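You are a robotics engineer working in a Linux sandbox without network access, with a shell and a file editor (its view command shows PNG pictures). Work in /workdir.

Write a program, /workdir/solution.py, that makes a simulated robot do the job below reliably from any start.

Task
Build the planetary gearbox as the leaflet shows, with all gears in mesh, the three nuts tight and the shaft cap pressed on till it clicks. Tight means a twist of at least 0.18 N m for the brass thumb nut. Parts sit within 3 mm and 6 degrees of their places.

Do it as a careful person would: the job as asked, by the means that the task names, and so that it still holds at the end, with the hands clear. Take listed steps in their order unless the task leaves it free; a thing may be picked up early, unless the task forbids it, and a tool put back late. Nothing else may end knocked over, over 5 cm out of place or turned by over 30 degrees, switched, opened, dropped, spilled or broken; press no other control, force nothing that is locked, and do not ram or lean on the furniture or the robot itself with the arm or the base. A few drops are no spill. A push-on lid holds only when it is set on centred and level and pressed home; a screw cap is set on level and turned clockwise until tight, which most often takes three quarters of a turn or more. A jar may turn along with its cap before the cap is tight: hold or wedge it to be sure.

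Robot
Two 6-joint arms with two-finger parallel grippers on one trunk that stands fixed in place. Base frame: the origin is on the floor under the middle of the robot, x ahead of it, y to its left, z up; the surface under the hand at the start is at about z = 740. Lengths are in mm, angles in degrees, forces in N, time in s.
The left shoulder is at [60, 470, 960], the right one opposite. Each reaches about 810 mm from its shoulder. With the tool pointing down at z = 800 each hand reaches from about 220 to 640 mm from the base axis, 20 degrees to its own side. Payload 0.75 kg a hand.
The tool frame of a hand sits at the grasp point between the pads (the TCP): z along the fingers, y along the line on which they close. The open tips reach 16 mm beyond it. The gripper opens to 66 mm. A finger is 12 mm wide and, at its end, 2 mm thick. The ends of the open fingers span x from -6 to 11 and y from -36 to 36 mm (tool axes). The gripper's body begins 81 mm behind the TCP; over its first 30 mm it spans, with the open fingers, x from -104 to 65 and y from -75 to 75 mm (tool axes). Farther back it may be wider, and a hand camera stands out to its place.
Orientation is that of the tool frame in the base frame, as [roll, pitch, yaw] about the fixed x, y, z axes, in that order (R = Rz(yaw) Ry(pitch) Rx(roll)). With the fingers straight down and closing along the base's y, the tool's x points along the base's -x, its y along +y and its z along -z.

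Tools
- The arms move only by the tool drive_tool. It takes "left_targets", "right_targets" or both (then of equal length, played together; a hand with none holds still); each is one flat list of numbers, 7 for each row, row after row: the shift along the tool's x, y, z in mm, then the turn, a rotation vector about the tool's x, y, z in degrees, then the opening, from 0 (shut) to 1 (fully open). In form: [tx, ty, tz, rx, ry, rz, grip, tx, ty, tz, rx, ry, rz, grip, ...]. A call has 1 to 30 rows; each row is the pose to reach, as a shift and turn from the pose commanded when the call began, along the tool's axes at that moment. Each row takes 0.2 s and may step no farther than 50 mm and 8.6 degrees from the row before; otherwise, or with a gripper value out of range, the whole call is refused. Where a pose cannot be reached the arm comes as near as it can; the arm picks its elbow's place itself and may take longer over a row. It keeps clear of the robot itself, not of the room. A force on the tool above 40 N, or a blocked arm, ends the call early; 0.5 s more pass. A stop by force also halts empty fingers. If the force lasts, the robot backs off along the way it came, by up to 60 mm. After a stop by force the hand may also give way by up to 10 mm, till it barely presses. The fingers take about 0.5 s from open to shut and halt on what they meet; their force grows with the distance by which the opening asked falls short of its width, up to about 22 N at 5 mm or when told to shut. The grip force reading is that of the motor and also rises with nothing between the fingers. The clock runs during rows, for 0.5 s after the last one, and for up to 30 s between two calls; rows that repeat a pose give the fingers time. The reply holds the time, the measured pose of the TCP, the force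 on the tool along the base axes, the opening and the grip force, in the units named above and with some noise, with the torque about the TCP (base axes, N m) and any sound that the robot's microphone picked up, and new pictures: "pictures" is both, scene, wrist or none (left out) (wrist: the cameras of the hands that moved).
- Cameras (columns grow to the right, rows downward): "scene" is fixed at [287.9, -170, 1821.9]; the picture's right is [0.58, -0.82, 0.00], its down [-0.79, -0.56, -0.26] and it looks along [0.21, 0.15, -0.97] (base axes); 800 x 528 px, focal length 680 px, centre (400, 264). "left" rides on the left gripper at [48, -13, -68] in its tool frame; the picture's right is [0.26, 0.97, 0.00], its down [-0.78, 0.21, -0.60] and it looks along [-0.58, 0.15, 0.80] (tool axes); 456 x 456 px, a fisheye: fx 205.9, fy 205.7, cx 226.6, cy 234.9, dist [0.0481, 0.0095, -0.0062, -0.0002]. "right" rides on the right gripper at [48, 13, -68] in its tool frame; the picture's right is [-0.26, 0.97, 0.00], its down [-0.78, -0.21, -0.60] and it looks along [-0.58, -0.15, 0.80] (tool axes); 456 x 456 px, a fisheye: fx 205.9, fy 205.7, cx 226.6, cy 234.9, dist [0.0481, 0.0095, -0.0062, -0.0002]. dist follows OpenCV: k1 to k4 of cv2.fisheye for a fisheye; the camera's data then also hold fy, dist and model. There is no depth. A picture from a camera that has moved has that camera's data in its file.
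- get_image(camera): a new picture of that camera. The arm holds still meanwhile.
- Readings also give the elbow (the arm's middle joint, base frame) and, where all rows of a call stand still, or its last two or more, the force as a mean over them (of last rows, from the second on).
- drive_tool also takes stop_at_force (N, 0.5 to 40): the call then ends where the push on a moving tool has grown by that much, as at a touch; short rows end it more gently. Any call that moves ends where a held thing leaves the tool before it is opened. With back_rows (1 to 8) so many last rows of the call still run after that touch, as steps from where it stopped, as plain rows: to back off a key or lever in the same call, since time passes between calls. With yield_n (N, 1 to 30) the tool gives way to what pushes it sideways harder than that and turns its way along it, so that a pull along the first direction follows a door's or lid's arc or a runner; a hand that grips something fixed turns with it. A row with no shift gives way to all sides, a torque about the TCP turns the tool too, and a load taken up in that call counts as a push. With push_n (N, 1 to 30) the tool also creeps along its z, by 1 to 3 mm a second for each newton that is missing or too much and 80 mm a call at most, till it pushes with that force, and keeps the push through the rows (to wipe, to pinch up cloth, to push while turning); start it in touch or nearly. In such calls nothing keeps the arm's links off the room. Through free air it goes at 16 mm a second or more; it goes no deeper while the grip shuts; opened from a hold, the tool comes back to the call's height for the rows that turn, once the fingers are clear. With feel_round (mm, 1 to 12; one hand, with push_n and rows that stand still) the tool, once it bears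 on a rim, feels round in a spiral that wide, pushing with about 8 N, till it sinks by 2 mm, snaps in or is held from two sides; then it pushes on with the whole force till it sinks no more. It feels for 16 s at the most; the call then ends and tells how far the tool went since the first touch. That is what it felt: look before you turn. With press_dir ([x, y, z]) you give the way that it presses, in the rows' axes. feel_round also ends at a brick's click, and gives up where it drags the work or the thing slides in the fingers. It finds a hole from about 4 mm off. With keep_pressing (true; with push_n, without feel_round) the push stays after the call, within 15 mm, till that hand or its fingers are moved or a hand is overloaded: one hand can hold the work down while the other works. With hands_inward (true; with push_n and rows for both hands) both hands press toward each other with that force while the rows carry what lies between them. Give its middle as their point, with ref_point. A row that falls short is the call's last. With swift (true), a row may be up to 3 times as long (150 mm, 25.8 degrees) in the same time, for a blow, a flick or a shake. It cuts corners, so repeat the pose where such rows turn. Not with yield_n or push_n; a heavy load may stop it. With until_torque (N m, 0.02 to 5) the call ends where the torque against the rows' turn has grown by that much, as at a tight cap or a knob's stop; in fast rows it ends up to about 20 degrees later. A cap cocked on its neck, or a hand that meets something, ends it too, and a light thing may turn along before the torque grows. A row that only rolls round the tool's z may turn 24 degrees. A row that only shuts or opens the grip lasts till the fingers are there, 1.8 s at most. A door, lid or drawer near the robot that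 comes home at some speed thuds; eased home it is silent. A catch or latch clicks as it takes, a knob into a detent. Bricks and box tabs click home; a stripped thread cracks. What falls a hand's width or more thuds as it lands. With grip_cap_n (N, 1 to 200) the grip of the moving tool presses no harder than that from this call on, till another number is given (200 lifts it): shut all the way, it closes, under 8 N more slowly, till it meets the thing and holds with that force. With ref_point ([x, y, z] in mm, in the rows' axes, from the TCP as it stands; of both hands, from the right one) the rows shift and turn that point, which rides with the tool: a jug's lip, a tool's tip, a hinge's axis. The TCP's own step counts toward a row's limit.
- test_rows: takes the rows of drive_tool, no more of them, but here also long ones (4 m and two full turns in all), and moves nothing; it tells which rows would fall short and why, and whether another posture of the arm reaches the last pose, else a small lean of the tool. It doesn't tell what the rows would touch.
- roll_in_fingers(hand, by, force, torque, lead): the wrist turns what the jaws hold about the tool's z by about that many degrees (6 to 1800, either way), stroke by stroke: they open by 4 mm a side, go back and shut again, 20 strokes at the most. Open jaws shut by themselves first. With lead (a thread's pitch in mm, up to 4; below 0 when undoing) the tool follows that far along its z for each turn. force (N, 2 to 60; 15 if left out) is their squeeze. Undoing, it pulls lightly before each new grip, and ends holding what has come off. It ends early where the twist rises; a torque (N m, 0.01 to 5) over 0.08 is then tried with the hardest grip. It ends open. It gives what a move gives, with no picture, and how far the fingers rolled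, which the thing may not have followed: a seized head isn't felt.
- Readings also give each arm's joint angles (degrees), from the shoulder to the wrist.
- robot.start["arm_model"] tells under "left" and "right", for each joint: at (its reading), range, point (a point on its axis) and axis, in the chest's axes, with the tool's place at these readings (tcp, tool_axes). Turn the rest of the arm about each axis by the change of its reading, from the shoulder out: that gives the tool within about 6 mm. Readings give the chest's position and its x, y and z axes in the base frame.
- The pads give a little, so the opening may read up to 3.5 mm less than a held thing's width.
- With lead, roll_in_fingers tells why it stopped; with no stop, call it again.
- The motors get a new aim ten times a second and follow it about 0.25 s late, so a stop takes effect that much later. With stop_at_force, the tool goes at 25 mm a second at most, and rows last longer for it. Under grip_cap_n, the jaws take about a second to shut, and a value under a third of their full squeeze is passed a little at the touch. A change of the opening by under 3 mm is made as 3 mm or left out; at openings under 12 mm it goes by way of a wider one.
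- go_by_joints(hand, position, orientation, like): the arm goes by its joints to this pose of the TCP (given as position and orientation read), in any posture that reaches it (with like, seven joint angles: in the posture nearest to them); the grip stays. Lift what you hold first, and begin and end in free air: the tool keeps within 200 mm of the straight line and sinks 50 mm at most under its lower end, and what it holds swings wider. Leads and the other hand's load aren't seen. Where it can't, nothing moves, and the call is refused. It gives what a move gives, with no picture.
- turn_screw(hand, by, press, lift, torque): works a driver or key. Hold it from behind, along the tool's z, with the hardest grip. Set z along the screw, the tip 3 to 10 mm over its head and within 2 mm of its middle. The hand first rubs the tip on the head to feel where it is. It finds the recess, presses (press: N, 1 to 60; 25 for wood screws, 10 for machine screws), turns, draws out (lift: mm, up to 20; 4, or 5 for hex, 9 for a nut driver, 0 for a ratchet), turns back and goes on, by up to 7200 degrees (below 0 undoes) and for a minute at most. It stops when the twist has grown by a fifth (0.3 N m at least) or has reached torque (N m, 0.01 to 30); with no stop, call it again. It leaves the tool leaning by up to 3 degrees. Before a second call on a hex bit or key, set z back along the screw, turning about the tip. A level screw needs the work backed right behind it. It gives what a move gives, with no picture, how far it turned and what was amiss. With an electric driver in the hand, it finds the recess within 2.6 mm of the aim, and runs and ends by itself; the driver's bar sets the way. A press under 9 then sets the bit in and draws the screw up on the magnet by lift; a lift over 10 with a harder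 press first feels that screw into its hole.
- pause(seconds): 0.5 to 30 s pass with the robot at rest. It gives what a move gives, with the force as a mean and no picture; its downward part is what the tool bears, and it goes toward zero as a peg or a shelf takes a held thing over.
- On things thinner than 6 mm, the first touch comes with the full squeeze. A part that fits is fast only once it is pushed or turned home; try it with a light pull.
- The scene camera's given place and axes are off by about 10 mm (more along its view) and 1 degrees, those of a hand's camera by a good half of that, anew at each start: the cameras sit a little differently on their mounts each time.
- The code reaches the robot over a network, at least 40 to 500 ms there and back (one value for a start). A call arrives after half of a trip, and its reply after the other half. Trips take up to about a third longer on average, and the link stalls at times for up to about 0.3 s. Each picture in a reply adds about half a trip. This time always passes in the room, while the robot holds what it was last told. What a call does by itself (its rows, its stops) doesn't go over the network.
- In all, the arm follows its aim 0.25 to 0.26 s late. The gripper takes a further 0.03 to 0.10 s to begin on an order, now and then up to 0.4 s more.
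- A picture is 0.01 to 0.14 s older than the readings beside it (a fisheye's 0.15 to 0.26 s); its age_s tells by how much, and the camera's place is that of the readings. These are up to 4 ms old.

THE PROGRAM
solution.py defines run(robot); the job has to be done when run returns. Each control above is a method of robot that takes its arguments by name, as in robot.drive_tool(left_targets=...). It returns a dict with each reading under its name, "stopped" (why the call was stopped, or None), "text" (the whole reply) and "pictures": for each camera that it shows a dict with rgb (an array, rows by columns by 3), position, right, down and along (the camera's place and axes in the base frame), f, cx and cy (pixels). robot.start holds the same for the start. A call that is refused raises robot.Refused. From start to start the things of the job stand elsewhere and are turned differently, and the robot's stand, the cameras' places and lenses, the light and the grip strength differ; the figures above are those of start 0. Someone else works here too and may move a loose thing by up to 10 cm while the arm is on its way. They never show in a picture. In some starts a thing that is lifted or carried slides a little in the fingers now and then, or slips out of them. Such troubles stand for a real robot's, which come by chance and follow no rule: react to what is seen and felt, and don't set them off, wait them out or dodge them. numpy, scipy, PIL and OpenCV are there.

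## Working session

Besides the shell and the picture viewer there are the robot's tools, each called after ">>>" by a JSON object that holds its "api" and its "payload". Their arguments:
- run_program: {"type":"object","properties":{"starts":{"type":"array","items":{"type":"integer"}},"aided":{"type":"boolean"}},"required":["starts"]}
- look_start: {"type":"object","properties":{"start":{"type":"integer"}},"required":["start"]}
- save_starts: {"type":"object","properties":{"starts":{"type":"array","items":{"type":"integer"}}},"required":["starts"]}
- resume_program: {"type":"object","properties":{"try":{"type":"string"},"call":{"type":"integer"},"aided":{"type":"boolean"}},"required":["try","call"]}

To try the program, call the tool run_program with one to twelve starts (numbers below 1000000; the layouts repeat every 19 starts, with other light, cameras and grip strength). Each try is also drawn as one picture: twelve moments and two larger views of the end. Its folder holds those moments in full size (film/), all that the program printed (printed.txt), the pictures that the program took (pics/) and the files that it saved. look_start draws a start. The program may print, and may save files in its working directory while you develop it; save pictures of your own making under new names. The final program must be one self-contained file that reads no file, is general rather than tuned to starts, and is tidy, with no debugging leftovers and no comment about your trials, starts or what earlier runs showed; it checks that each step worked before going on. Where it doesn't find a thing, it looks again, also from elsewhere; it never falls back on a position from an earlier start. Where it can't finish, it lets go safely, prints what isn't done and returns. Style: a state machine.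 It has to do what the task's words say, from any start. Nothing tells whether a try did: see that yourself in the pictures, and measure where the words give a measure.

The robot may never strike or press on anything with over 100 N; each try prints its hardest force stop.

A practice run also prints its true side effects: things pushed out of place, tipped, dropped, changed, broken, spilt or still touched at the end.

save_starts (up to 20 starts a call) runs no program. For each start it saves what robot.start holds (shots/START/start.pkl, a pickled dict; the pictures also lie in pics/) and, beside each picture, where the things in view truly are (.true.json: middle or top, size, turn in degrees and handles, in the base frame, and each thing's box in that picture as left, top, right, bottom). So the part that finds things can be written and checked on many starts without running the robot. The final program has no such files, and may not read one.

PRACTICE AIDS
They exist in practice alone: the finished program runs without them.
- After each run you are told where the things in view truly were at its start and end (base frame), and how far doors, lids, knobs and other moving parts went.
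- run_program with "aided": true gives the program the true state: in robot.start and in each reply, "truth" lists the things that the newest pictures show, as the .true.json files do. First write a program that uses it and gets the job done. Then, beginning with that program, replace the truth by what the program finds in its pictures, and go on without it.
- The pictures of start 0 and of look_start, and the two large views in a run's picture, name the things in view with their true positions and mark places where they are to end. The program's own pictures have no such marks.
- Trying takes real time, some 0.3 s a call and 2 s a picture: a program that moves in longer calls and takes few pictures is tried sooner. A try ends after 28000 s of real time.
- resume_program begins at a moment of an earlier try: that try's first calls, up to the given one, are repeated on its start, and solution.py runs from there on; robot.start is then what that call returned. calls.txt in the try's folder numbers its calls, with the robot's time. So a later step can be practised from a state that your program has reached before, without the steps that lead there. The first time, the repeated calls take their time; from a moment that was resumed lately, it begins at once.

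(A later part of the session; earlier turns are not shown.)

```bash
        note('  in hand', twist_between(np.eye(4), self.carry.hold.tool @ self.carry.held), fit.share, fit.count)  # dev
        return fit.share > 0.4

    def holding(self):
        return self.carry is not None and self.carry.hand.opening == 0 and -6 < self.carry.hand.gap - self.carry.hold.width < 3.5

    def let_go(self):
        hand = self.hand
        hand.relax()
        self.part.frame = hand.tool @ self.carry.held
        hand.grip(self.carry.hold.width + LEAVING_ROOM)
        self.carry = None
        hand.move(raised(hand.tool, 10), hand.lifted(hand.tool, 25), pace=10)

    # ----- states

    def calibrate(self):
        for hand in self.hands:
            hand.move(hand.park_pose(), pace=45)
        for hand in self.hands:
            calibrate(hand, self.setbacks)
            hand.move(raised(hand.tool, 60), hand.park_pose(), pace=45)
        left, right = (hand.from_robot((500, 0, 750)) for hand in self.hands)
        if length((left - right)[:2]) > 45:
            raise Trouble("the two cameras place the base differently")
        self.calibrated = True
        return self.survey

    def survey(self):
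        """Look over the whole worktop and list the loose parts."""
        shots, work = [], self.work
        for hand in self.hands:
            self.use(hand)
            hand.opening = FULL_GAP
            for x, y in SURVEY_SPOTS:
                place = work.base[:3, 3] + about_z(yaw_of(hand.shoulder)) @ (x, hand.sign * y, 0) + 12 * self.setbacks * toward(110.0 * self.setbacks)
                shots.append(hand.peek(hand.view_pose(place, 125), work.drums()))
        work.take_stock(shots)
        return self.choose

    def choose(self):
        """Pick the loose part that is handiest for the next seat."""
        parts = self.work.loose(self.seat.kind)
        if not parts:
            return self.setback("none is in sight", self.survey)
        carries = [self.plan(part, relay=False) for part in parts]
        self.part = parts[np.argmin([(carry.cost if carry else NO_WAY_COST) + length(part.place) / 100 for part, carry in zip(parts, carries)])]
        return self.locate

    def locate(self):
        """Measure the part from close by, with the hand that is to take it."""
        part, work = self.part, self.work
        carry = self.plan(part)
        hand = carry.hand if carry else min(self.hands, key=lambda hand: length(part.place - hand.shoulder[:3, 3]))
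        self.use(hand)
        swing = wrap(heading((part.frame @ carry.hold.tool)[:, 2]) - hand.bearing_to(part.place)) if carry else -hand.sign
        shots = self.views(part.place, 1 if swing > 0 else -1)
        taken = np.vstack([work.drums(part)[on_disc(part, work):], work.decoys])
        found = sight(part.kind, shots, part.middle, 130, taken)
        if not found:
            return self.setback("it is not where it was", self.search)
        rough = max(found, key=lambda pair: pair[0] - length((pair[1][:3, 3] - part.middle)[:2]) / 250)[1]
        if length((rough[:3, 3] - part.middle)[:2]) > 22:
            part.frame = rough
            return self.setback("it has been moved", self.locate)
        fit = measure(part.kind, shots, shifted(rough, max(0, part.place[2] - rough[2, 3] - 8) * UP), work.solids(part))
        for shot in shots:  # dev
            shot.marks.append((part.kind.shape, fit.frame))  # dev
        note('  measured', fit.frame[:3, 3], 'lean', lean_of(fit.frame), 'yaw', yaw_of(fit.frame), fit.share, fit.count)  # dev
        if fit.share < 0.45:
            return self.setback("its edges do not show clearly", self.search)
        part.frame = fit.frame
        self.carry = self.plan(part)
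        if self.carry is None:
            return self.setback("neither hand can take it", self.search)
        if self.carry.hand is not hand and carry and carry.hand is not self.carry.hand and self.pecks < 2:
            self.pecks += 1
            return self.locate
        return self.take

    def search(self):
        """Look round the place where the part was last known, from higher up."""
        hand, part, work = self.hand, self.part, self.work
        hand.opening, self.carry = FULL_GAP, None
        shots = [hand.peek(hand.view_pose(part.place + 70 * toward(hand.bearing_to(part.place) + angle + 25 * self.setbacks), 140), work.drums(part))
                 for angle in (180, 70, -70)]
        found = sight(part.kind, shots, part.place, 220, np.vstack([work.drums(part)[1:], work.decoys]))
        note('  search', *['%.2f@%d,%d' % (score, *frame[:2, 3]) for score, frame in found[:3]])  # dev
        if found and found[0][0] > 0.22 and self.setbacks % 4:
            part.frame = found[0][1]
            return self.locate
        return self.survey

    def take(self):
        part, carry, work = self.part, self.carry, self.work
        self.use(carry.hand)
        hand, kind = self.hand, part.kind
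        note('  carry', hand.side, carry.cost, 'relay' * carry.relay, carry.goal[:3, 3].round(), 'lean', carry.hold.lean, 'width', carry.hold.width,  # dev
             hand.joints_for(part.frame @ carry.hold.tool).round(), hand.joints_for(carry.goal @ carry.hold.tool).round())  # dev
        hand.opening = min(FULL_GAP, carry.hold.width + TAKING_ROOM)
        top = part.drums[:, 2].max() - apply(part.frame @ carry.hold.tool, CORNER)[2]
        for rise in (min(top, 40) + 14, 12):
            goal = raised(part.frame @ carry.hold.tool, rise)
            shot = hand.travel(goal, work.drums(), look=True) if rise > 12 else hand.move(goal, pace=12, look=True)
            fit = fit_shape([shot], kind.shape, part.frame, (0.01, 0.01, 2, 2, 2, 0.3), others=work.solids(part))
            shot.marks.append((kind.shape, fit.frame))  # dev
            note('  near', twist_between(part.frame, fit.frame)[2:], fit.share, fit.count)  # dev
            if fit.share < 0.35:
                self.carry = None
                return self.setback("it is not between the fingers", self.locate)
            part.frame = fit.frame
        above = hand.settle(CORNER, apply(part.frame @ carry.hold.tool, CORNER))
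        if above > 3.5:
            raise Trouble("the fingers do not get down beside it")
        hand.grip(0)
        carry.held = inverse(hand.tool) @ part.frame
        carry.held[1, 3] -= apply(carry.held, carry.hold.point)[1]
        note('  gripped', above, hand.gap)  # dev
        if not self.holding():
            raise Trouble("the fingers have not got it")
        hand.move(raised(hand.tool, 8), hand.lifted(hand.tool, 25), pace=8)
        self.see_held(hand.move(hand.lifted(hand.tool, 15), look=True))
        if not self.holding():
            raise Trouble("it has slipped out of the fingers")
        self.pecks = 0
        return self.lay_down if carry.relay else self.hover

    def lay_down(self):
        """Stand the part on a bare patch, to take it again with another hold or the other hand."""
        hand, carry, part = self.hand, self.carry, self.part
        self.see_held(hand.travel(raised(carry.goal @ inverse(carry.held), 30), self.work.drums(part), self.load, look=True))
        tool = carry.goal @ inverse(carry.held)
        hand.move(raised(tool, 12), pace=12)
        foot = apply(carry.held, -part.kind.depth / 2 * UP)
        above = hand.settle(foot, apply(tool, foot), BOARD - TABLE + 5)
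        note('  laid', above)  # dev
        self.let_go()
        self.setbacks += 1
        return self.locate if self.setbacks <= SETBACKS_PER_SEAT else self.give_up

    def put_aside(self):
        """Find a place for a part that sits badly in the fingers."""
        hand, carry, drums = self.hand, self.carry, self.work.drums(self.part)
        ways = [way_to_leave(hand, inverse(carry.held), carry.hold.width, frames, drums, hand.side_of_wrist)
                for frames in self.work.rests(self.part, self.hands)]
        ways = [way for way in ways if way[1] is not None]
        if not ways:
            raise Trouble("there is no place to lay it down")
        carry.goal, carry.relay = min(ways, key=lambda way: way[0])[1], True
        return self.lay_down

    def hover(self):
        """Bring the part over its seat, and measure both."""
        hand, carry, part, seat, work = self.hand, self.carry, self.part, self.seat, self.work
        goal = way_to_leave(hand, inverse(carry.held), carry.hold.width, work.goals(seat), work.drums(part), hand.side_of_wrist, self.first_turn)[1]
        if goal is None:
            return self.setback("it cannot be seated as it is held", self.put_aside)
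        carry.goal = goal
        tool = self.over_seat(seat.rim + 22)
        shot = hand.peek(shifted(tool, -min(28, part.kind.radius + 12) * ahead_of(tool)), work.drums(part), self.load)
        self.see_held(shot)
        if not work.anchor(shot):
            return self.setback("the base is not where it was", self.find_base)
        work.follow([shot])
        high = max(seat.rim + 18, (hand.tool @ carry.held)[2, 3] - work.seat_frames(seat)[1][2, 3])
        hand.move(*(self.over_seat(rise) for rise in (high, (high + seat.rim + 18) / 2, seat.rim + 18)), pace=12)
        shot = hand.move(self.over_seat(seat.rim + 7), pace=10, look=True)
        self.see_held(shot)
        work.anchor(shot, reaches=(6, 4, 2.5, 1.5, 1.5))
        return self.insert

    def over_seat(self, rise):
        """The tool's pose that holds the part so high over its seat, turned about as planned."""
        mouth = self.work.seat_frames(self.seat)[0]
        period = 10 if self.part.kind is CRANK else self.part.kind.period or 0.5
        angle = yaw_of(self.carry.goal) - yaw_of(mouth)
        return raised(spun(mouth, angle - wrap(angle, period)), rise) @ inverse(self.carry.held)

    def find_base(self):
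        hand, work = self.hand, self.work
        place = work.base[:3, 3] + 60 * toward(hand.bearing_to(ORIGIN) + 180 + 50 * self.setbacks)
        shot = hand.peek(hand.view_pose(place, 190), work.drums(self.part), self.load)
        if not work.anchor(shot):
            middle, before = find_disc(shot, 0.0), work.base
            for angle in (0, -8, 8, -16, 16, -24, 24) if middle is not None else ():
                work.move_base(pose(np.r_[middle[:2], 0], about_z(yaw_of(before) + angle)))
                if work.anchor(shot):
                    break
            else:
                work.move_base(before)
        return self.hover

    def insert(self):
        hand, carry, part, seat, work = self.hand, self.carry, self.part, self.seat, self.work
        mouth, bottom = (apply(frame, -part.kind.depth * UP) for frame in work.seat_frames(seat))
        aside = 0.7 * (self.pecks > 1) * toward(110.0 * self.pecks)
        foot = apply(carry.held, -part.kind.depth * UP)
        rise = feel_in(hand, foot, mouth + aside, bottom, seat)
        if not self.holding():
            raise Trouble("it has slipped out of the fingers")
        if rise > seat.entered:
            hand.relax()
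            hand.move(raised(hand.tool, 8), pace=8)
            self.pecks += 1
            if self.pecks % 5:
                return self.hover
            return self.setback("it does not go in", self.put_aside)
        if self.first_turn:
            axis = pose(apply(hand.tool, foot))
            hand.sweep([spun(axis, -angle) @ inverse(axis) @ hand.tool for angle in np.linspace(0, self.first_turn, 7)], 0.0)
        self.let_go()
        return self.check

    def check(self):
        """See that the part which was let go sits where it should."""
        part, seat, work, kind = self.part, self.seat, self.work, self.part.kind
        yaw = yaw_of(part.frame)
        shots = self.views(part.place, -self.hand.side_of_wrist, at_base=True)
        mouth, rest = work.seat_frames(seat)
        starts = [start for rise in np.arange(0, seat.rim + 3, 5.0) for start in tooth_phases(kind, pose(mouth[:3, 3] + rise * UP, about_z(yaw)))]
        fit = best_fit(shots, kind, starts, work.solids(part), 3.0, (5, 3, 2, 1.5, 1.5))
        off = apply(inverse(rest), fit.frame[:3, 3])
        for shot in shots:  # dev
            shot.marks.append((kind.shape, fit.frame, work.solids(part)))  # dev
        note('  result', off, 'lean', lean_of(fit.frame), 'yaw', yaw_of(fit.frame), fit.share, fit.count)  # dev
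        if fit.share < 0.4:
            return self.setback("it is not in its seat", self.search)
        part.frame = fit.frame
        if length(off[:2]) > 3.3 or abs(off[2]) > 2.6 or lean_of(fit.frame) > (9 if kind.radius < 15 else 5):
            self.carry = self.plan(part)
            return self.setback("it does not sit right", self.take if self.carry else self.locate)
        part.seat, part.frame = seat, pose(fit.frame[:3, 3], work.base[:3, :3] @ about_z(yaw_of(fit.frame) - yaw_of(work.base)))
        work.follow(shots)
        return self.tighten if kind is NUT else self.press_cap if kind is CAP else self.advance

    def advance(self):
        self.step, self.setbacks, self.pecks, self.part = self.step + 1, 0, 0, None
        return self.choose if self.step < len(SEATS) else self.finish

    def tighten(self):
        """One hand presses on the rim of the base while the other runs the nut down and tightens it."""
        part, work = self.part, self.work
        drums = work.drums(part)
        plans = []
        for hand in self.hands:
            cost, *swing = plan_strokes(hand, np.r_[part.place[:2], NUT_SEATED], drums)
            if np.isfinite(cost):
                swept = np.vstack([gripper_hull(tool, STROKE_GAP) for tool in Strokes(hand, part.place, *swing).tools()])
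                rim = [apply(work.base, 76 * toward(angle)) for angle in np.arange(0.0, 360.0, 10.0) if abs(wrap(angle, 120)) < 35]
                hold_cost, hold = plan_touch(hand.partner, rim, work.drums()[1:], swept)
                plans.append((cost + hold_cost / 2, hand, swing, hold))
        cost, hand, swing, hold = min(plans, key=lambda plan: plan[0], default=(np.inf,) * 4)
        if not np.isfinite(cost):
            raise Trouble("the hands cannot both get at the base")
        note('  strokes', hand.side, cost, swing[0], swing[1] - swing[2], hand.joints_for(nut_tool(part.place, swing[1], swing[0])).round(),  # dev
             'holder', apply(hold, CORNER).round(), hand.partner.joints_for(hold).round())  # dev
        self.use(hand)
        hand.opening = STROKE_GAP + 2
        strokes = Strokes(hand, part.place.copy(), *swing)
        self.see_nut(hand.peek(raised(strokes.tools()[0], 25), work.drums()), strokes)
        touch(hand.partner, hold, work.drums())
        hand.partner.press(CORNER, 12.0)
        self.see_nut(hand.move(raised(strokes.tools()[0], 12), pace=12, look=True), strokes)
        hand.settle(CORNER, apply(strokes.tools()[0], CORNER))
        if not strokes.rehearse():
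            raise Trouble("the hand does not swing evenly about it")
        rise = self.run_down(strokes)
        for _ in range(12):
            strokes.turn(28)
        tight = self.is_tight(strokes)
        hand.grip(STROKE_GAP)
        for each in self.hands:
            each.relax()
            each.move(raised(each.tool, 10), each.lifted(each.tool, 30), pace=12)
        note('  tightened', rise, tight)  # dev
        if rise > 1.5:
            return self.setback("it has not run down", self.tighten)
        if not tight and self.pecks < 12:
            self.pecks += 10
            return self.tighten
        if not tight:
            self.doubts.append(f"the twist on nut {len(work.seated(NUT))} was not felt to reach {NUT_TORQUE} N m")
        return self.advance

    def see_nut(self, shot, strokes):
        """Refit the nut on its stud; return how high above its seat it is."""
        fit = fit_shape([shot], NUT.shape, pose(strokes.top), (0.01, 0.01, 0.01, 3, 3, 1.5), (7, 4, 2.5, 1.5))
        shot.marks.append((NUT.shape, fit.frame))  # dev
        note('  nut', fit.frame[:3, 3], fit.share, fit.count)  # dev
        if fit.share < 0.4:
            raise Trouble("it is not seen on its stud")
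        self.part.frame, strokes.top = fit.frame, fit.frame[:3, 3].copy()
        return strokes.top[2] - NUT_SEATED

    def run_down(self, strokes):
        """Turn the nut till the twist rises or it must have reached the cover; return how high above its seat it is."""
        span, twists = strokes.first - strokes.last, []
        rise = strokes.top[2] - NUT_SEATED
        for count in range(int((max(rise, 0) + 2.5) / THREAD_PITCH * 360 / span)):
            twist, shot = strokes.turn(look=count % 4 == 3)
            twists.append(twist)
            if shot:
                rise = self.see_nut(shot, strokes)
                if rise < 1.5 and len(twists) > 10 and min(twists[-3:]) > np.median(twists[:-3]) + 0.05:
                    break
        return rise

    def is_tight(self, strokes):
        """Whether a slow turn is stopped by the twist that the task asks for."""
        for _ in range(3):
            try:
                strokes.turn(28, until_torque=NUT_TORQUE)
            except Trouble as stop:
                note('  stop', stop)  # dev
                if "torque" not in str(stop):
                    raise
                return True
        return False

    def press_cap(self):
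        """Press on the cap with shut fingers, harder and harder, till it clicks."""
        part, work = self.part, self.work
        if not self.clicked():
            plans = [(*plan_touch(hand, [part.place], work.drums(part)), hand) for hand in self.hands]
            _, tool, hand = min(plans, key=lambda plan: plan[0] + 2 * (plan[2] is not self.hand))
            self.use(hand)
            touch(hand, tool, work.drums())
            for force in range(6, 27, 4):
                hand.press(CORNER, force)
                note('  pressed', force, hand.lift, hand.heard)  # dev
                if self.clicked():
                    break
            hand.relax()
            hand.move(hand.lifted(hand.tool, 25), pace=12)
        if self.clicked():
            return self.advance
        part.seat = None
        return self.setback("it has not clicked", self.check)

    def clicked(self):
        return any(sound in hand.heard for hand in self.hands for sound in ("snap", "click"))

    def recover(self):
        """After a stop: lift both hands clear, and go on from what they hold."""
        holding = self.holding()
        for hand in self.hands:
            if hand.tool[2, 3] < 120 or not self.calibrated:
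                if hand is self.hand and not holding:
                    hand.grip(max(hand.opening, hand.gap + LEAVING_ROOM))
                hand.move(raised(hand.tool, 8), hand.lifted(hand.tool, 35), pace=12)
        if not self.calibrated:
            return self.calibrate
        if holding:
            self.see_held(self.hand.grip(0, look=True))
            return self.put_aside if self.carry.relay else self.hover
        if self.part is None:
            return self.survey
        if self.part.seat:
            return self.tighten if self.part.kind is NUT else self.press_cap
        if self.carry:
            self.part.frame, self.carry = pose(np.r_[self.hand.tool[:2, 3], BOARD + self.part.kind.depth]), None
        return self.search

    def give_up(self):
        """Lay down what is held, and take the hands away."""
        if self.holding():
            self.put_aside()()
        return self.finish

    def finish(self):
        for hand in self.hands:
            self.park(hand)
        return self.report

    def report(self):
        for seat in SEATS[self.step:]:
            print(f"Not done: the {seat.kind.name} at {np.round(seat.place[:2]).tolist()} on the base")
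        for doubt in self.doubts:
            print("Unsure:", doubt)
        if self.step == len(SEATS):
            print("The gearbox is built.")


def on_disc(part, work):
    return int(length((part.place - work.base[:3, 3])[:2]) < DISC_RADIUS + 5)


def run(robot):
    job = Job(robot)
    job.run(job.calibrate)
E
python3 - <<'E'
s=open('/workdir/dev/harness.py').read()
s=s.replace("""            if isinstance(o, Kind):""","""            if isinstance(o, Seat):
                return 'seat %d' % SEATS.index(o)
            if isinstance(o, Kind):""")
s=s.replace("lens if i == 'lens' else globals()[i[6:]]","lens if i == 'lens' else SEATS[int(i[5:])] if i.startswith('seat') else globals()[i[6:]]")
s=s.replace("""    note('checkpoint', name)
""","")
s=s.replace("def run(robot):\n    t0","""STOP_AT = 99


class Enough(Exception):
    pass


def dev_hook(job, state):
    name = state.__name__
    if name in ('choose', 'tighten', 'press_cap', 'search', 'finish', 'survey'):
        checkpoint(f'{Spy.calls}_{name}', job)
        flush()
    if name == 'choose' and job.step >= STOP_AT:
        raise Enough()


def flush():
    open('notes.txt', 'w').write('\\n'.join(NOTES) + '\\n')


def main(robot):
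    job = Job(robot)
    job.run(job.calibrate)


def run(robot):
    t0""")
s=s.replace("""    except Exception:
        NOTES""","""    except Enough:
        pass
    except Exception:
        NOTES""")
s=s.replace("""    s.marks = LOG[-1]['marks']
""","""    s.marks = LOG[-1]['marks']
    for e in [e for e in LOG if 'shot' in e][:-24]:
        settle_entry(e)
""")
s=s.replace("""def _logged(""","""def settle_entry(e):
    e['marks'] = [apply(m[1], edges_in_view(e['shot'], *m)[:, :3]).astype(np.float32) if isinstance(m, tuple) else m for m in e['marks']]
    del e['shot']


def _logged(""")
s=s.replace("""        if e['kind'] == 'shot':
            e['marks'] = [apply(m[1], edges_in_view(e['shot'], *m)[:, :3]) if isinstance(m, tuple) else m for m in e['marks']]
            del e['shot']
""","""        if 'shot' in e:
            settle_entry(e)
""")
s=s.replace("cv2.imencode('.png', s.rgb.astype(np.uint8))[1]","cv2.imencode('.jpg', s.rgb.astype(np.uint8), [cv2.IMWRITE_JPEG_QUALITY, 97, cv2.IMWRITE_JPEG_SAMPLING_FACTOR, cv2.IMWRITE_JPEG_SAMPLING_FACTOR_444])[1]")
open('/workdir/dev/harness.py','w').write(s)
E
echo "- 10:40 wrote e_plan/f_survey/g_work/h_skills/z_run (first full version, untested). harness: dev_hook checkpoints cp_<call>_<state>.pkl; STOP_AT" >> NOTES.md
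python3 build.py dev; df -h /workdir | tail -1; du -sh runs
```

```text
2233 lines
/dev/vda        252G  3.4G   78G   5% /
1.6G	runs
```

```bash
cd /workdir && ls && wc -l src/*.py dev/*.py && cat src/a_geom.py src/b_vision.py
```

```text
build.py
dev
nt.sh
old
pics
runs
shots
solution.py
src
start0
v
   157 src/a_geom.py
   346 src/b_vision.py
   254 src/c_parts.py
   311 src/d_arm.py
   159 src/e_plan.py
   137 src/f_survey.py
   152 src/g_work.py
    98 src/h_skills.py
   484 src/z_run.py
    13 dev/a2.py
     9 dev/a3.py
     8 dev/a4.py
     9 dev/a5.py
    37 dev/armfit.py
    40 dev/ba.py
    40 dev/base0.py
    74 dev/base1.py
    16 dev/cam.py
    27 dev/d5.py
    17 dev/dyn.py
    19 dev/e1.py
    16 dev/e2.py
    32 dev/e3.py
    30 dev/e4.py
    64 dev/fing.py
    49 dev/gauge.py
   134 dev/harness.py
    22 dev/k0.py
    63 dev/lib.py
    19 dev/mont.py
    22 dev/plot.py
    49 dev/sfm.py
    11 dev/sheet.py
    10 dev/show.py
    25 dev/sv.py
    12 dev/sv1.py
     7 dev/t.py
     8 dev/t1.py
    29 dev/t2.py
     9 dev/t3.py
    11 dev/t4.py
     8 dev/t5.py
    15 dev/t6.py
    17 dev/t7.py
     5 dev/t8.py
    25 dev/t9.py
   126 dev/x0.py
   254 dev/x1.py
    44 dev/x2.py
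    36 dev/x3.py
    61 dev/x4.py
    15 dev/y1.py
    12 dev/z1.py
  3647 total
import functools

import cv2
import numpy as np
from scipy import ndimage
from scipy.spatial import ConvexHull
from scipy.spatial.distance import cdist
from scipy.spatial.transform import Rotation

# --------------------------------------------------------------------------------------
# Poses (4 x 4 matrices, mm and degrees) and the kinematics of an arm
# --------------------------------------------------------------------------------------
UP = np.array([0.0, 0.0, 1.0])
UPPER_ARM = np.array([59.55, 0.0, 300.0])
FOREARM = 300.0
WRIST_TO_TCP = 199.75
JOINT_LOW = np.array([-170.0, -100.0, 16.0, -170.0, 7.0, -172.0])
JOINT_HIGH = np.array([170.0, 72.0, 170.0, 170.0, 122.0, 172.0])


def turn(vector):
    """The rotation matrix of a rotation vector."""
    return cv2.Rodrigues(np.radians(np.asarray(vector, float)))[0]


def turn_of(matrix):
    """The rotation vector of a rotation matrix."""
    return Rotation.from_matrix(matrix[:3, :3]).as_rotvec(degrees=True)


def about_z(angle):
    c, s = np.cos(np.radians(angle)), np.sin(np.radians(angle))
    return np.array([[c, -s, 0.0], [s, c, 0.0], [0.0, 0.0, 1.0]])


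def about_y(angle):
    c, s = np.cos(np.radians(angle)), np.sin(np.radians(angle))
    return np.array([[c, 0.0, s], [0.0, 1.0, 0.0], [-s, 0.0, c]])


def pose(place=(0, 0, 0), axes=None):
    result = np.eye(4)
    result[:3, 3] = place
    if axes is not None:
        result[:3, :3] = axes
    return result


def inverse(frame):
    return pose(-frame[:3, :3].T @ frame[:3, 3], frame[:3, :3].T)


def apply(frame, points):
    return np.asarray(points, float) @ frame[:3, :3].T + frame[:3, 3]


def nudged(frame, twist):
    """The frame turned about its origin by twist[:3] and shifted by twist[3:]."""
    return pose(frame[:3, 3] + twist[3:], turn(twist[:3]) @ frame[:3, :3])


def twist_between(first, second):
    return np.r_[turn_of(second[:3, :3] @ first[:3, :3].T), second[:3, 3] - first[:3, 3]]


def shifted(frame, shift):
    return pose(frame[:3, 3] + shift, frame[:3, :3])


def raised(frame, height):
    return shifted(frame, height * UP)


def spun(frame, angle):
    """The frame turned about its own z."""
    return frame @ pose(axes=about_z(angle))


def wrap(angle, period=360.0):
    return (angle + period / 2) % period - period / 2


def length(vector):
    return float(np.linalg.norm(vector))


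def unit(vector):
    return vector / (np.linalg.norm(vector, axis=-1, keepdims=True) + 1e-12)


def heading(vector):
    return float(np.degrees(np.arctan2(vector[1], vector[0])))


def toward(angle):
    """Level unit vectors with these headings."""
    angle = np.radians(angle)
    return np.stack([np.cos(angle), np.sin(angle), np.zeros_like(angle)], -1)


def levelled(frame):
    """The frame stood upright."""
    return pose(frame[:3, 3], turn(unit(np.cross(frame[:3, 2], UP)) * lean_of(frame)) @ frame[:3, :3])


def yaw_of(frame):
    return heading(levelled(frame)[:, 0])


def lean_of(frame):
    return float(np.degrees(np.arccos(np.clip(frame[2, 2], -1, 1))))


def tool_axes(azimuth, lean, camera_up=True):
    """Fingers leaning from straight down toward the azimuth, closing along a level line."""
    return about_z(azimuth) @ about_y(180 - lean) @ about_z(180 * camera_up)


def forward(joints):
    """The tool's pose, seen from the shoulder."""
    upper = about_z(joints[0]) @ about_y(joints[1])
    fore = upper @ about_y(joints[2])
    tool = fore @ about_z(joints[3]) @ about_y(joints[4]) @ about_z(joints[5])
    return pose(upper @ UPPER_ARM + FOREARM * fore[:, 2] + WRIST_TO_TCP * tool[:, 2], tool)


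def backward(tool):
    """The joints for tool poses seen from the shoulder; a straight elbow where it is too far."""
    x, y, z = np.moveaxis(tool[..., :3, 3] - WRIST_TO_TCP * tool[..., :3, 2], -1, 0)
    upper, crook = length(UPPER_ARM), np.arctan2(UPPER_ARM[0], UPPER_ARM[2])
    bend = np.arccos(np.clip((x * x + y * y + z * z - upper ** 2 - FOREARM ** 2) / (2 * upper * FOREARM), -1, 1))
    waist = np.arctan2(y, x)
    shoulder = np.arctan2(np.hypot(x, y), z) - np.arctan2(FOREARM * np.sin(bend), upper + FOREARM * np.cos(bend)) - crook
    pitch = (shoulder + bend + crook)[..., None]
    out = np.cos(waist)[..., None] * tool[..., 0, :3] + np.sin(waist)[..., None] * tool[..., 1, :3]
    aside = np.cos(waist)[..., None] * tool[..., 1, :3] - np.sin(waist)[..., None] * tool[..., 0, :3]
    across = np.cos(pitch) * out - np.sin(pitch) * tool[..., 2, :3]
    along = np.sin(pitch) * out + np.cos(pitch) * tool[..., 2, :3]
    return np.degrees(np.stack([waist, shoulder, bend + crook, np.arctan2(aside[..., 2], across[..., 2]),
                                np.arccos(np.clip(along[..., 2], -1, 1)), np.arctan2(along[..., 1], -along[..., 0])], -1))


def joint_room(joints):
    """How far the joints stay inside their ranges (below 0: outside)."""
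    return np.minimum(joints - JOINT_LOW, JOINT_HIGH - joints).min(-1)


def jacobian(joints, point=(0, 0, 0)):
    """Turn (degrees) and shift of a point of the tool per degree of each joint, seen from the shoulder."""
    upper = about_z(joints[0]) @ about_y(joints[1])
    fore = upper @ about_y(joints[2])
    tool = forward(joints)
    elbow = upper @ UPPER_ARM
    wrist = elbow + FOREARM * fore[:, 2]
    axes = np.array([UP, upper[:, 1], upper[:, 1], fore[:, 2], fore @ about_z(joints[3])[:, 1], tool[:3, 2]])
    arms = apply(tool, point) - np.array([0 * UP, 0 * UP, elbow, wrist, wrist, wrist])
    return np.vstack([axes.T, np.radians(np.cross(axes, arms)).T])


# --------------------------------------------------------------------------------------
# Pictures of a hand camera, and fitting the edges of a known shape to them
# --------------------------------------------------------------------------------------
FIELD_OF_VIEW = 62.0
FINGER_BODY = np.array([(-2, 0, 16), (8, 0, 16), (-2, 2, 16), (8, 2, 16), (18, 25, -36), (24, 31, -46),
                        (27, 31, -54), (29, 6, -50), (18, 5, -36), (-27, 6.7, -50), (-27, 28, -50),
                        (-34, 8, -72), (-34, 30, -72), (28, 8, -66), (28, 30, -66)], float)
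FINGER_FACES = ConvexHull(FINGER_BODY).equations
BAR = (10.0, -71.3)
HUES = {"light": (0.33, 0.34, 0.33), "teal": (-1.0, 0.5, 0.5), "yellow": (0.5, 0.5, -1.3), "red": (1.0, -1.0, 0.0),
        "blue": (-0.7, -0.3, 1.0), "green": (-0.7, 1.0, -0.3), "white": (0.0, 0.0, 1.0), "steel": (-0.9, 0.0, 1.4)}


class Lens:
    """A fisheye lens."""

    def __init__(self, picture):
        self.focal = np.array([picture["f"], picture["fy"]])
        self.centre = np.array([picture["cx"], picture["cy"]])
        self.dist = picture["dist"]
        rows, columns = np.indices(picture["rgb"].shape[:2])
        self.field = self.rays(np.dstack([columns, rows])).astype(np.float32)
        self.inside = self.field[..., 2] > np.cos(np.radians(FIELD_OF_VIEW))
        self.inside[:3] = self.inside[-3:] = self.inside[:, :3] = self.inside[:, -3:] = False

    def stretch(self, angle):
        square, k = angle * angle, self.dist
        return 1 + square * (k[0] + square * (k[1] + square * (k[2] + square * k[3])))

    def project(self, points):
        aside = np.hypot(points[..., 0], points[..., 1]) + 1e-9
        angle = np.minimum(np.arctan2(aside, points[..., 2]), 1.7)
        return (angle * self.stretch(angle) / aside)[..., None] * points[..., :2] * self.focal + self.centre

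    def rays(self, pixels):
        flat = (pixels - self.centre) / self.focal
        angle = bent = np.linalg.norm(flat, axis=-1, keepdims=True) + 1e-9
        for _ in range(6):
            angle = bent / self.stretch(angle)
        return np.concatenate([np.sin(angle) * flat / bent, np.cos(angle)], -1)


def sample(image, pixels, smooth=True):
    """The image's values at these pixels, which may have any shape."""
    flat = pixels.reshape(-1, 2).astype(np.float32)
    padded = np.resize(flat, (len(flat) // 1024 + 1, 1024, 2)) if len(flat) else np.zeros((1, 1, 2), np.float32)
    values = cv2.remap(image, padded, None, cv2.INTER_LINEAR if smooth else cv2.INTER_NEAREST)
    return values.reshape(-1, *image.shape[2:])[:len(flat)].reshape(pixels.shape[:-1] + image.shape[2:])


class Shot:
    """A picture with the joints and the opening at that moment, and where its camera was."""

    def __init__(self, rgb, lens, joints, gap):
        self.rgb, self.lens, self.joints, self.gap = rgb.astype(np.float32), lens, joints, gap
        self.camera = self.mount = self.free = None
        self.planes = {}

    def locate(self, camera, mount):
        """Set the camera's pose in the room and on the tool, and mask the fingers."""
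        self.camera, self.mount = camera, mount
        rays = self.lens.field @ np.float32(mount[:3, :3].T)
        hidden = np.uint8(~self.lens.inside | (rays[..., 2] * (mount[0, 3] - BAR[0]) < -rays[..., 0] * (BAR[1] - mount[2, 3])))
        for side in (-1, 1):
            body = apply(inverse(mount), (FINGER_BODY + (0, self.gap / 2, 0)) * (1, side, 1))
            along = np.linspace(0, 1, 12)[:, None, None, None]
            pixels = self.lens.project((body[:, None] * along + body[None] * (1 - along)).reshape(-1, 3))
            cv2.fillConvexPoly(hidden, cv2.convexHull(np.int32(np.round(pixels))), 1)
        self.free = ndimage.distance_transform_edt(hidden == 0).astype(np.float32)

    @property
    def tool(self):
        return self.camera @ inverse(self.mount)

    @property
    def eye(self):
        return self.camera[:3, 3]

    def plane(self, hue):
        if hue not in self.planes:
            self.planes[hue] = self.rgb @ np.float32(HUES[hue])
        return self.planes[hue]

    def tint(self):
        """Log red and blue against green, and a share of log green, less those of the worktop."""
        red, green, blue = np.moveaxis(np.log(self.rgb + 8), -1, 0)
        tint = np.dstack([red - green, blue - green, 0.3 * green])
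        worktop = (self.free > 3) & (tint[..., 1] < -0.12) & (abs(tint[..., 0] - 0.15) < 0.17)
        return tint - np.median(tint[worktop] if worktop.any() else tint[self.lens.inside], axis=0)

    def pixels(self, points):
        return self.lens.project((points - self.eye) @ self.camera[:3, :3])

    def sees(self, points, margin=2.0):
        return sample(self.free, self.pixels(np.asarray(points, float))) > margin

    def sees_between_fingers(self, points):
        """Which points of a held part no finger stands in front of."""
        ends = np.vstack([self.mount[:3, 3], apply(inverse(self.tool), points)])
        seen = sample(np.uint8(self.lens.inside), self.pixels(points), False) > 0
        for side in (-1, 1):
            outside = (ends * (1, side, 1) - (0, self.gap / 2 + 0.3, 0)) @ FINGER_FACES[:, :3].T + FINGER_FACES[:, 3]
            fall = outside[1:] - outside[0]
            crossing = outside[1:] / np.where(abs(fall) < 1e-9, 1e-9, fall)
            seen &= np.where(fall > 0, crossing, 0).max(1).clip(0) >= np.where(fall < 0, crossing, 1).min(1)
        return seen

    def on_level(self, pixels, height):
        """Where the rays through these pixels meet a level plane."""
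        rays = self.lens.rays(np.asarray(pixels, float)) @ self.camera[:3, :3].T
        return self.eye + rays * (height - self.eye[2]) / np.minimum(rays[..., 2:], -0.02)


def level_grid(middle, reach, step):
    """Points of a level square; rows run along y, columns along x."""
    line = np.arange(-reach, reach + step / 2, step)
    return np.dstack([*np.meshgrid(line, line), np.zeros((len(line), len(line)))]) + middle


def hidden_by(drums, eye, points):
    """Which points the upright drums (x, y, low, high, radius) hide from the eye."""
    if not len(drums):
        return np.zeros(len(points), bool)
    drums, way = np.asarray(drums, float), (eye - points)[:, None]
    rise = np.where(abs(way[..., 2]) < 1e-6, 1e-6, way[..., 2])
    ends = [(drums[:, k] + inset - points[:, 2:]) / rise for k, inset in ((2, 0.3), (3, -0.3))]
    first, last = np.maximum(np.minimum(*ends), 0), np.minimum(np.maximum(*ends), 1)
    offset = points[:, None, :2] - drums[:, :2]
    nearest = np.clip(-(offset * way[..., :2]).sum(-1) / ((way[..., :2] ** 2).sum(-1) + 1e-9), first, last)
    apart = np.linalg.norm(offset + nearest[..., None] * way[..., :2], axis=-1)
    return ((first < last) & (apart < drums[:, 4] - 0.3)).any(1)


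class Shape:
    """The edges of a thing in its own frame.

    An edge point holds: place (3), direction (3), outward (3), the drop to the lower rim that
    makes the outline on the near side, the step (1: brighter inside, -1: darker, 0: either)
    and the hue in which it shows.
    """

    def __init__(self):
        self.points = np.zeros((0, 12))
        self.walls, self.solids, self.bulk = [], [], []

    def add(self, places, directions, outward, step, hue="light", drop=0.0):
        tail = np.tile([drop, step, list(HUES).index(hue)], (len(places), 1))
        self.points = np.vstack([self.points, np.hstack([places, np.broadcast_to(directions, places.shape),
                                                         np.broadcast_to(outward, places.shape), tail])])
        return self

    def rim(self, middle, radius, step, hue="light", drop=0.0, arc=(0, 360), spacing=1.2):
        count = int(np.clip(np.radians(arc[1] - arc[0]) * radius / spacing, 6, 160))
        angles = arc[0] + (arc[1] - arc[0]) * (np.arange(count) + 0.5) / count
        return self.add(middle + radius * toward(angles), toward(angles + 90), toward(angles), step, hue, drop)

    def line(self, start, end, outward, step, hue="light", drop=0.0, spacing=1.5):
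        start, end = np.array(start, float), np.array(end, float)
        along = np.linspace(0, 1, max(2, int(length(end - start) / spacing)))[:, None]
        return self.add(start + along * (end - start), unit(end - start), np.array(outward, float), step, hue, drop)

    def wall(self, middle, radius, drop, step, hue="light"):
        """The two straight outlines of an upright drum whose top is at the middle."""
        self.walls.append((np.array(middle, float), radius, drop, step, hue))
        return self

    def solid(self, middle, radius, drop):
        self.solids.append((middle[0], middle[1], middle[2] - drop, middle[2], radius))
        return self

    def bulge(self, middles, radius):
        """Drums with their tops at these middles, which the gripper has to keep clear of."""
        self.bulk += [(*middle, radius) for middle in np.atleast_2d(middles)]
        return self

    def join(self, other, frame):
        """Add the edges of another shape that is placed in this one's frame."""
        points = other.points.copy()
        points[:, :9] = (points[:, :9].reshape(-1, 3) @ frame[:3, :3].T).reshape(-1, 9)
        points[:, :3] += frame[:3, 3]
        self.points = np.vstack([self.points, points])
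        return self

    def seen_from(self, eye):
        """The edge points that show from this place."""
        view = Shape()
        way, drop = eye - self.points[:, :3], self.points[:, 9]
        near = (way * self.points[:, 6:9]).sum(1) > 0
        lower = self.points[(drop > 0) & (near != (way[:, 2] < -drop))]
        lower[:, 2] -= lower[:, 9]
        view.points = np.vstack([self.points[(drop == 0) | (near != (way[:, 2] > 0))], lower])
        for middle, radius, drop, step, hue in self.walls:
            apart = length((eye - middle)[:2])
            if apart > 3 * radius:
                for side in (-1, 1):
                    outward = toward(heading(eye - middle) + side * np.degrees(np.arccos(radius / apart)))
                    top = middle + radius * outward
                    view.line(top - UP, top - (drop - 1) * UP, outward, step, hue)
        return view.points[~hidden_by(self.solids, eye, view.points[:, :3])]


def edge_profiles(shot, edges, frame, reach):
    """Pixels and normals of the edges, and the steepness of the picture across each of them.

    The frame leads from the edges' own axes to those of the camera.
    """
    places = apply(frame, edges[:, :3])
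    pixels = shot.lens.project(places)
    along = unit(shot.lens.project(places + 0.1 * edges[:, 3:6] @ frame[:3, :3].T) - pixels)
    normals = along[:, ::-1] * (1, -1)
    outward = shot.lens.project(places + 0.1 * edges[:, 6:9] @ frame[:3, :3].T) - pixels
    normals = normals * np.where((outward * normals).sum(1) < 0, -1, 1)[:, None]
    across = np.arange(-reach - 3, reach + 3.1, 0.5)
    spots = (pixels[:, None, None] + across[:, None, None] * normals[:, None, None]
             + np.array([-0.7, 0.7])[:, None] * along[:, None, None])
    values = np.zeros(spots.shape[:2], np.float32)
    for index in np.unique(edges[:, 11]):
        chosen = edges[:, 11] == index
        values[chosen] = sample(shot.plane(list(HUES)[int(index)]), spots[chosen]).mean(-1)
    slope = -2 * ndimage.gaussian_filter1d(values, 1.6, axis=1, order=1)[:, 5:-5]
    return pixels, normals, np.where(edges[:, 10:11] == 0, abs(slope), slope * edges[:, 10:11])


def match_edges(shot, edges, frame, reach):
    """For each edge point: the pixel where it truly shows, the normal there, and a weight."""
    pixels, normals, slope = edge_profiles(shot, edges, frame, reach)
    across = (np.arange(slope.shape[1]) - (slope.shape[1] - 1) / 2) / 2
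    before, here, after = slope[:, :-2], slope[:, 1:-1], slope[:, 2:]
    merit = np.where((here >= before) & (here > after), here, 0) * np.exp(-(across[1:-1] / reach) ** 2)
    best = np.arange(len(edges)), merit.argmax(1)
    bend = np.minimum(before[best] - 2 * here[best] + after[best], -1e-6)
    shift = across[1:-1][best[1]] + np.clip((before[best] - after[best]) / (4 * bend), -0.3, 0.3)
    weights = np.where(merit[best] > 0, np.clip((here[best] - 1.0) / 8.0, 0, 1), 0)
    return pixels + shift[:, None] * normals, normals, weights


def edge_equations(shot, edges, frame, reach):
    """Rows that tie a twist of the edges' frame (in its own axes) to how far each edge is off."""
    found, normals, weights = match_edges(shot, edges, frame, reach)
    places = apply(frame, edges[:, :3])
    pixels = shot.lens.project(places)
    slopes = np.stack([((shot.lens.project(places + 0.05 * frame[:3, k]) - pixels) * normals).sum(1) / 0.05
                       for k in range(3)], 1)
    return np.hstack([np.radians(np.cross(edges[:, :3], slopes)), slopes]), ((found - pixels) * normals).sum(1), weights


class Fit:
    """A fitted pose, what the edges tell of its twist, and the share of the edges that matched."""

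    def __init__(self, frame, information, share, count):
        self.frame, self.information, self.share, self.count = frame, information, share, count


def own_twist(first, second):
    """The twist from one frame to another in the axes of the first."""
    return twist_between(np.eye(4), inverse(first) @ second)


def fit_edges(views, frame, spread, reaches, expected=None):
    """Move the frame till its edges lie on those of the pictures.

    views(frame) lists (shot, camera pose, edges); spread says how far each part of the
    twist may be from the expected frame; reaches says how many pixels to search, round by round.
    """
    expected = frame if expected is None else expected
    prior = np.diag(1.0 / np.square(spread))
    fit = Fit(frame, np.zeros((6, 6)), 0.0, 0)
    for reach in reaches:
        parts = [edge_equations(shot, edges, inverse(camera) @ fit.frame, reach)
                 for shot, camera, edges in views(fit.frame) if len(edges)]
        if not parts:
            return Fit(fit.frame, np.zeros((6, 6)), 0.0, 0)
        rows, misses, weights = (np.concatenate(column) for column in zip(*parts))
        twist, pull = np.zeros(6), prior @ own_twist(fit.frame, expected)
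        for width in (reach, reach / 2, max(reach / 4, 0.5), max(reach / 5, 0.4)):
            trusted = weights / (1 + ((misses - rows @ twist) / width) ** 2) ** 2
            information = (rows * trusted[:, None]).T @ rows
            twist = np.linalg.solve(information + prior, rows.T @ (trusted * misses) + pull)
        matched = (weights > 0.1) & (abs(misses - rows @ twist) < 0.8)
        fit = Fit(fit.frame @ nudged(np.eye(4), twist), information, float(matched.mean()), int(matched.sum()))
    return fit


def edges_in_view(shot, shape, frame, others=()):
    """The edges of a placed shape that neither the fingers nor the other drums hide."""
    edges = shape.seen_from(apply(inverse(frame), shot.eye))
    places = apply(frame, edges[:, :3])
    seen = shot.sees(places, 3.5)
    near = np.linalg.norm(places - shot.tool[:3, 3], axis=1) < 26
    if near.any():
        seen[near] = shot.sees_between_fingers(places[near])
    return edges[seen & ~hidden_by(others, shot.eye, places)]


def fit_shape(shots, shape, frame, spread, reaches=(4, 2.5, 1.5, 1.5), others=(), expected=None):
    return fit_edges(lambda now: [(shot, shot.camera, edges_in_view(shot, shape, now, others)) for shot in shots],
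                     frame, spread, reaches, expected)


def edge_strength(shot, shape, frame, others=()):
    """How well the picture bears out the shape's edges at this very pose."""
    edges = edges_in_view(shot, shape, frame, others)
    if len(edges) < 8:
        return 0.0
    return float(np.clip(edge_profiles(shot, edges, inverse(shot.camera) @ frame, 1)[2].max(1), -8, 12).mean())


def finger_edges(gap, eye):
    """The edges of both fingers in the tool frame that stand out against the room."""
    shape = Shape()
    for side in (-1, 1):
        def at(x, y, z):
            return x, side * (y + gap / 2), z
        if side * eye[1] < gap / 2 - 6:
            shape.line(at(-3.0, 0.15, 13.4), at(-25.1, 6.33, -46.7), (-1, 0, 0), -1, spacing=2.7)
        shape.line(at(0.2, -0.12, 16), at(5.8, -0.12, 16), (0, 0, 1), -1, spacing=0.9)
        shape.line(at(8.18, 3.16, 13.4), at(16.8, 22.67, -30.8), (0.5, side, 0), -1, spacing=2.0)
    return shape.points


def fit_mount(shots, given):
    """Where the camera truly sits on the tool, from the fingers in pictures with several openings."""
    steps = np.arange(-24, 25, 2.0)
    shifts = np.stack(np.meshgrid(steps, steps, steps), -1).reshape(-1, 3)
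    score = np.zeros(len(shifts))
    for shot in shots:
        edges = finger_edges(shot.gap, given[:3, 3])[::3]
        normals = edge_profiles(shot, edges, inverse(given), 1)[1]
        pixels = shot.lens.project((edges[:, :3] - given[:3, 3] - shifts[:, None]) @ given[:3, :3])
        soft = np.log(cv2.GaussianBlur(shot.plane("light"), (0, 0), 2) + 10)
        score += (sample(soft, pixels + 4 * normals) - sample(soft, pixels - 4 * normals)).mean(1)
    mount = shifted(given, shifts[score.argmax()])

    def views(tool):
        result = []
        for shot in shots:
            edges = finger_edges(shot.gap, (inverse(tool) @ mount)[:3, 3])
            pixels = shot.lens.project(apply(inverse(mount) @ tool, edges[:, :3]))
            result.append((shot, mount, edges[sample(np.uint8(shot.lens.inside), pixels, False) > 0]))
        return result
    fit = fit_edges(views, np.eye(4), (0.7, 0.7, 0.7, 10, 10, 10), (6, 4, 3, 2, 2))
    fit.frame = inverse(fit.frame) @ mount
    return fit
```

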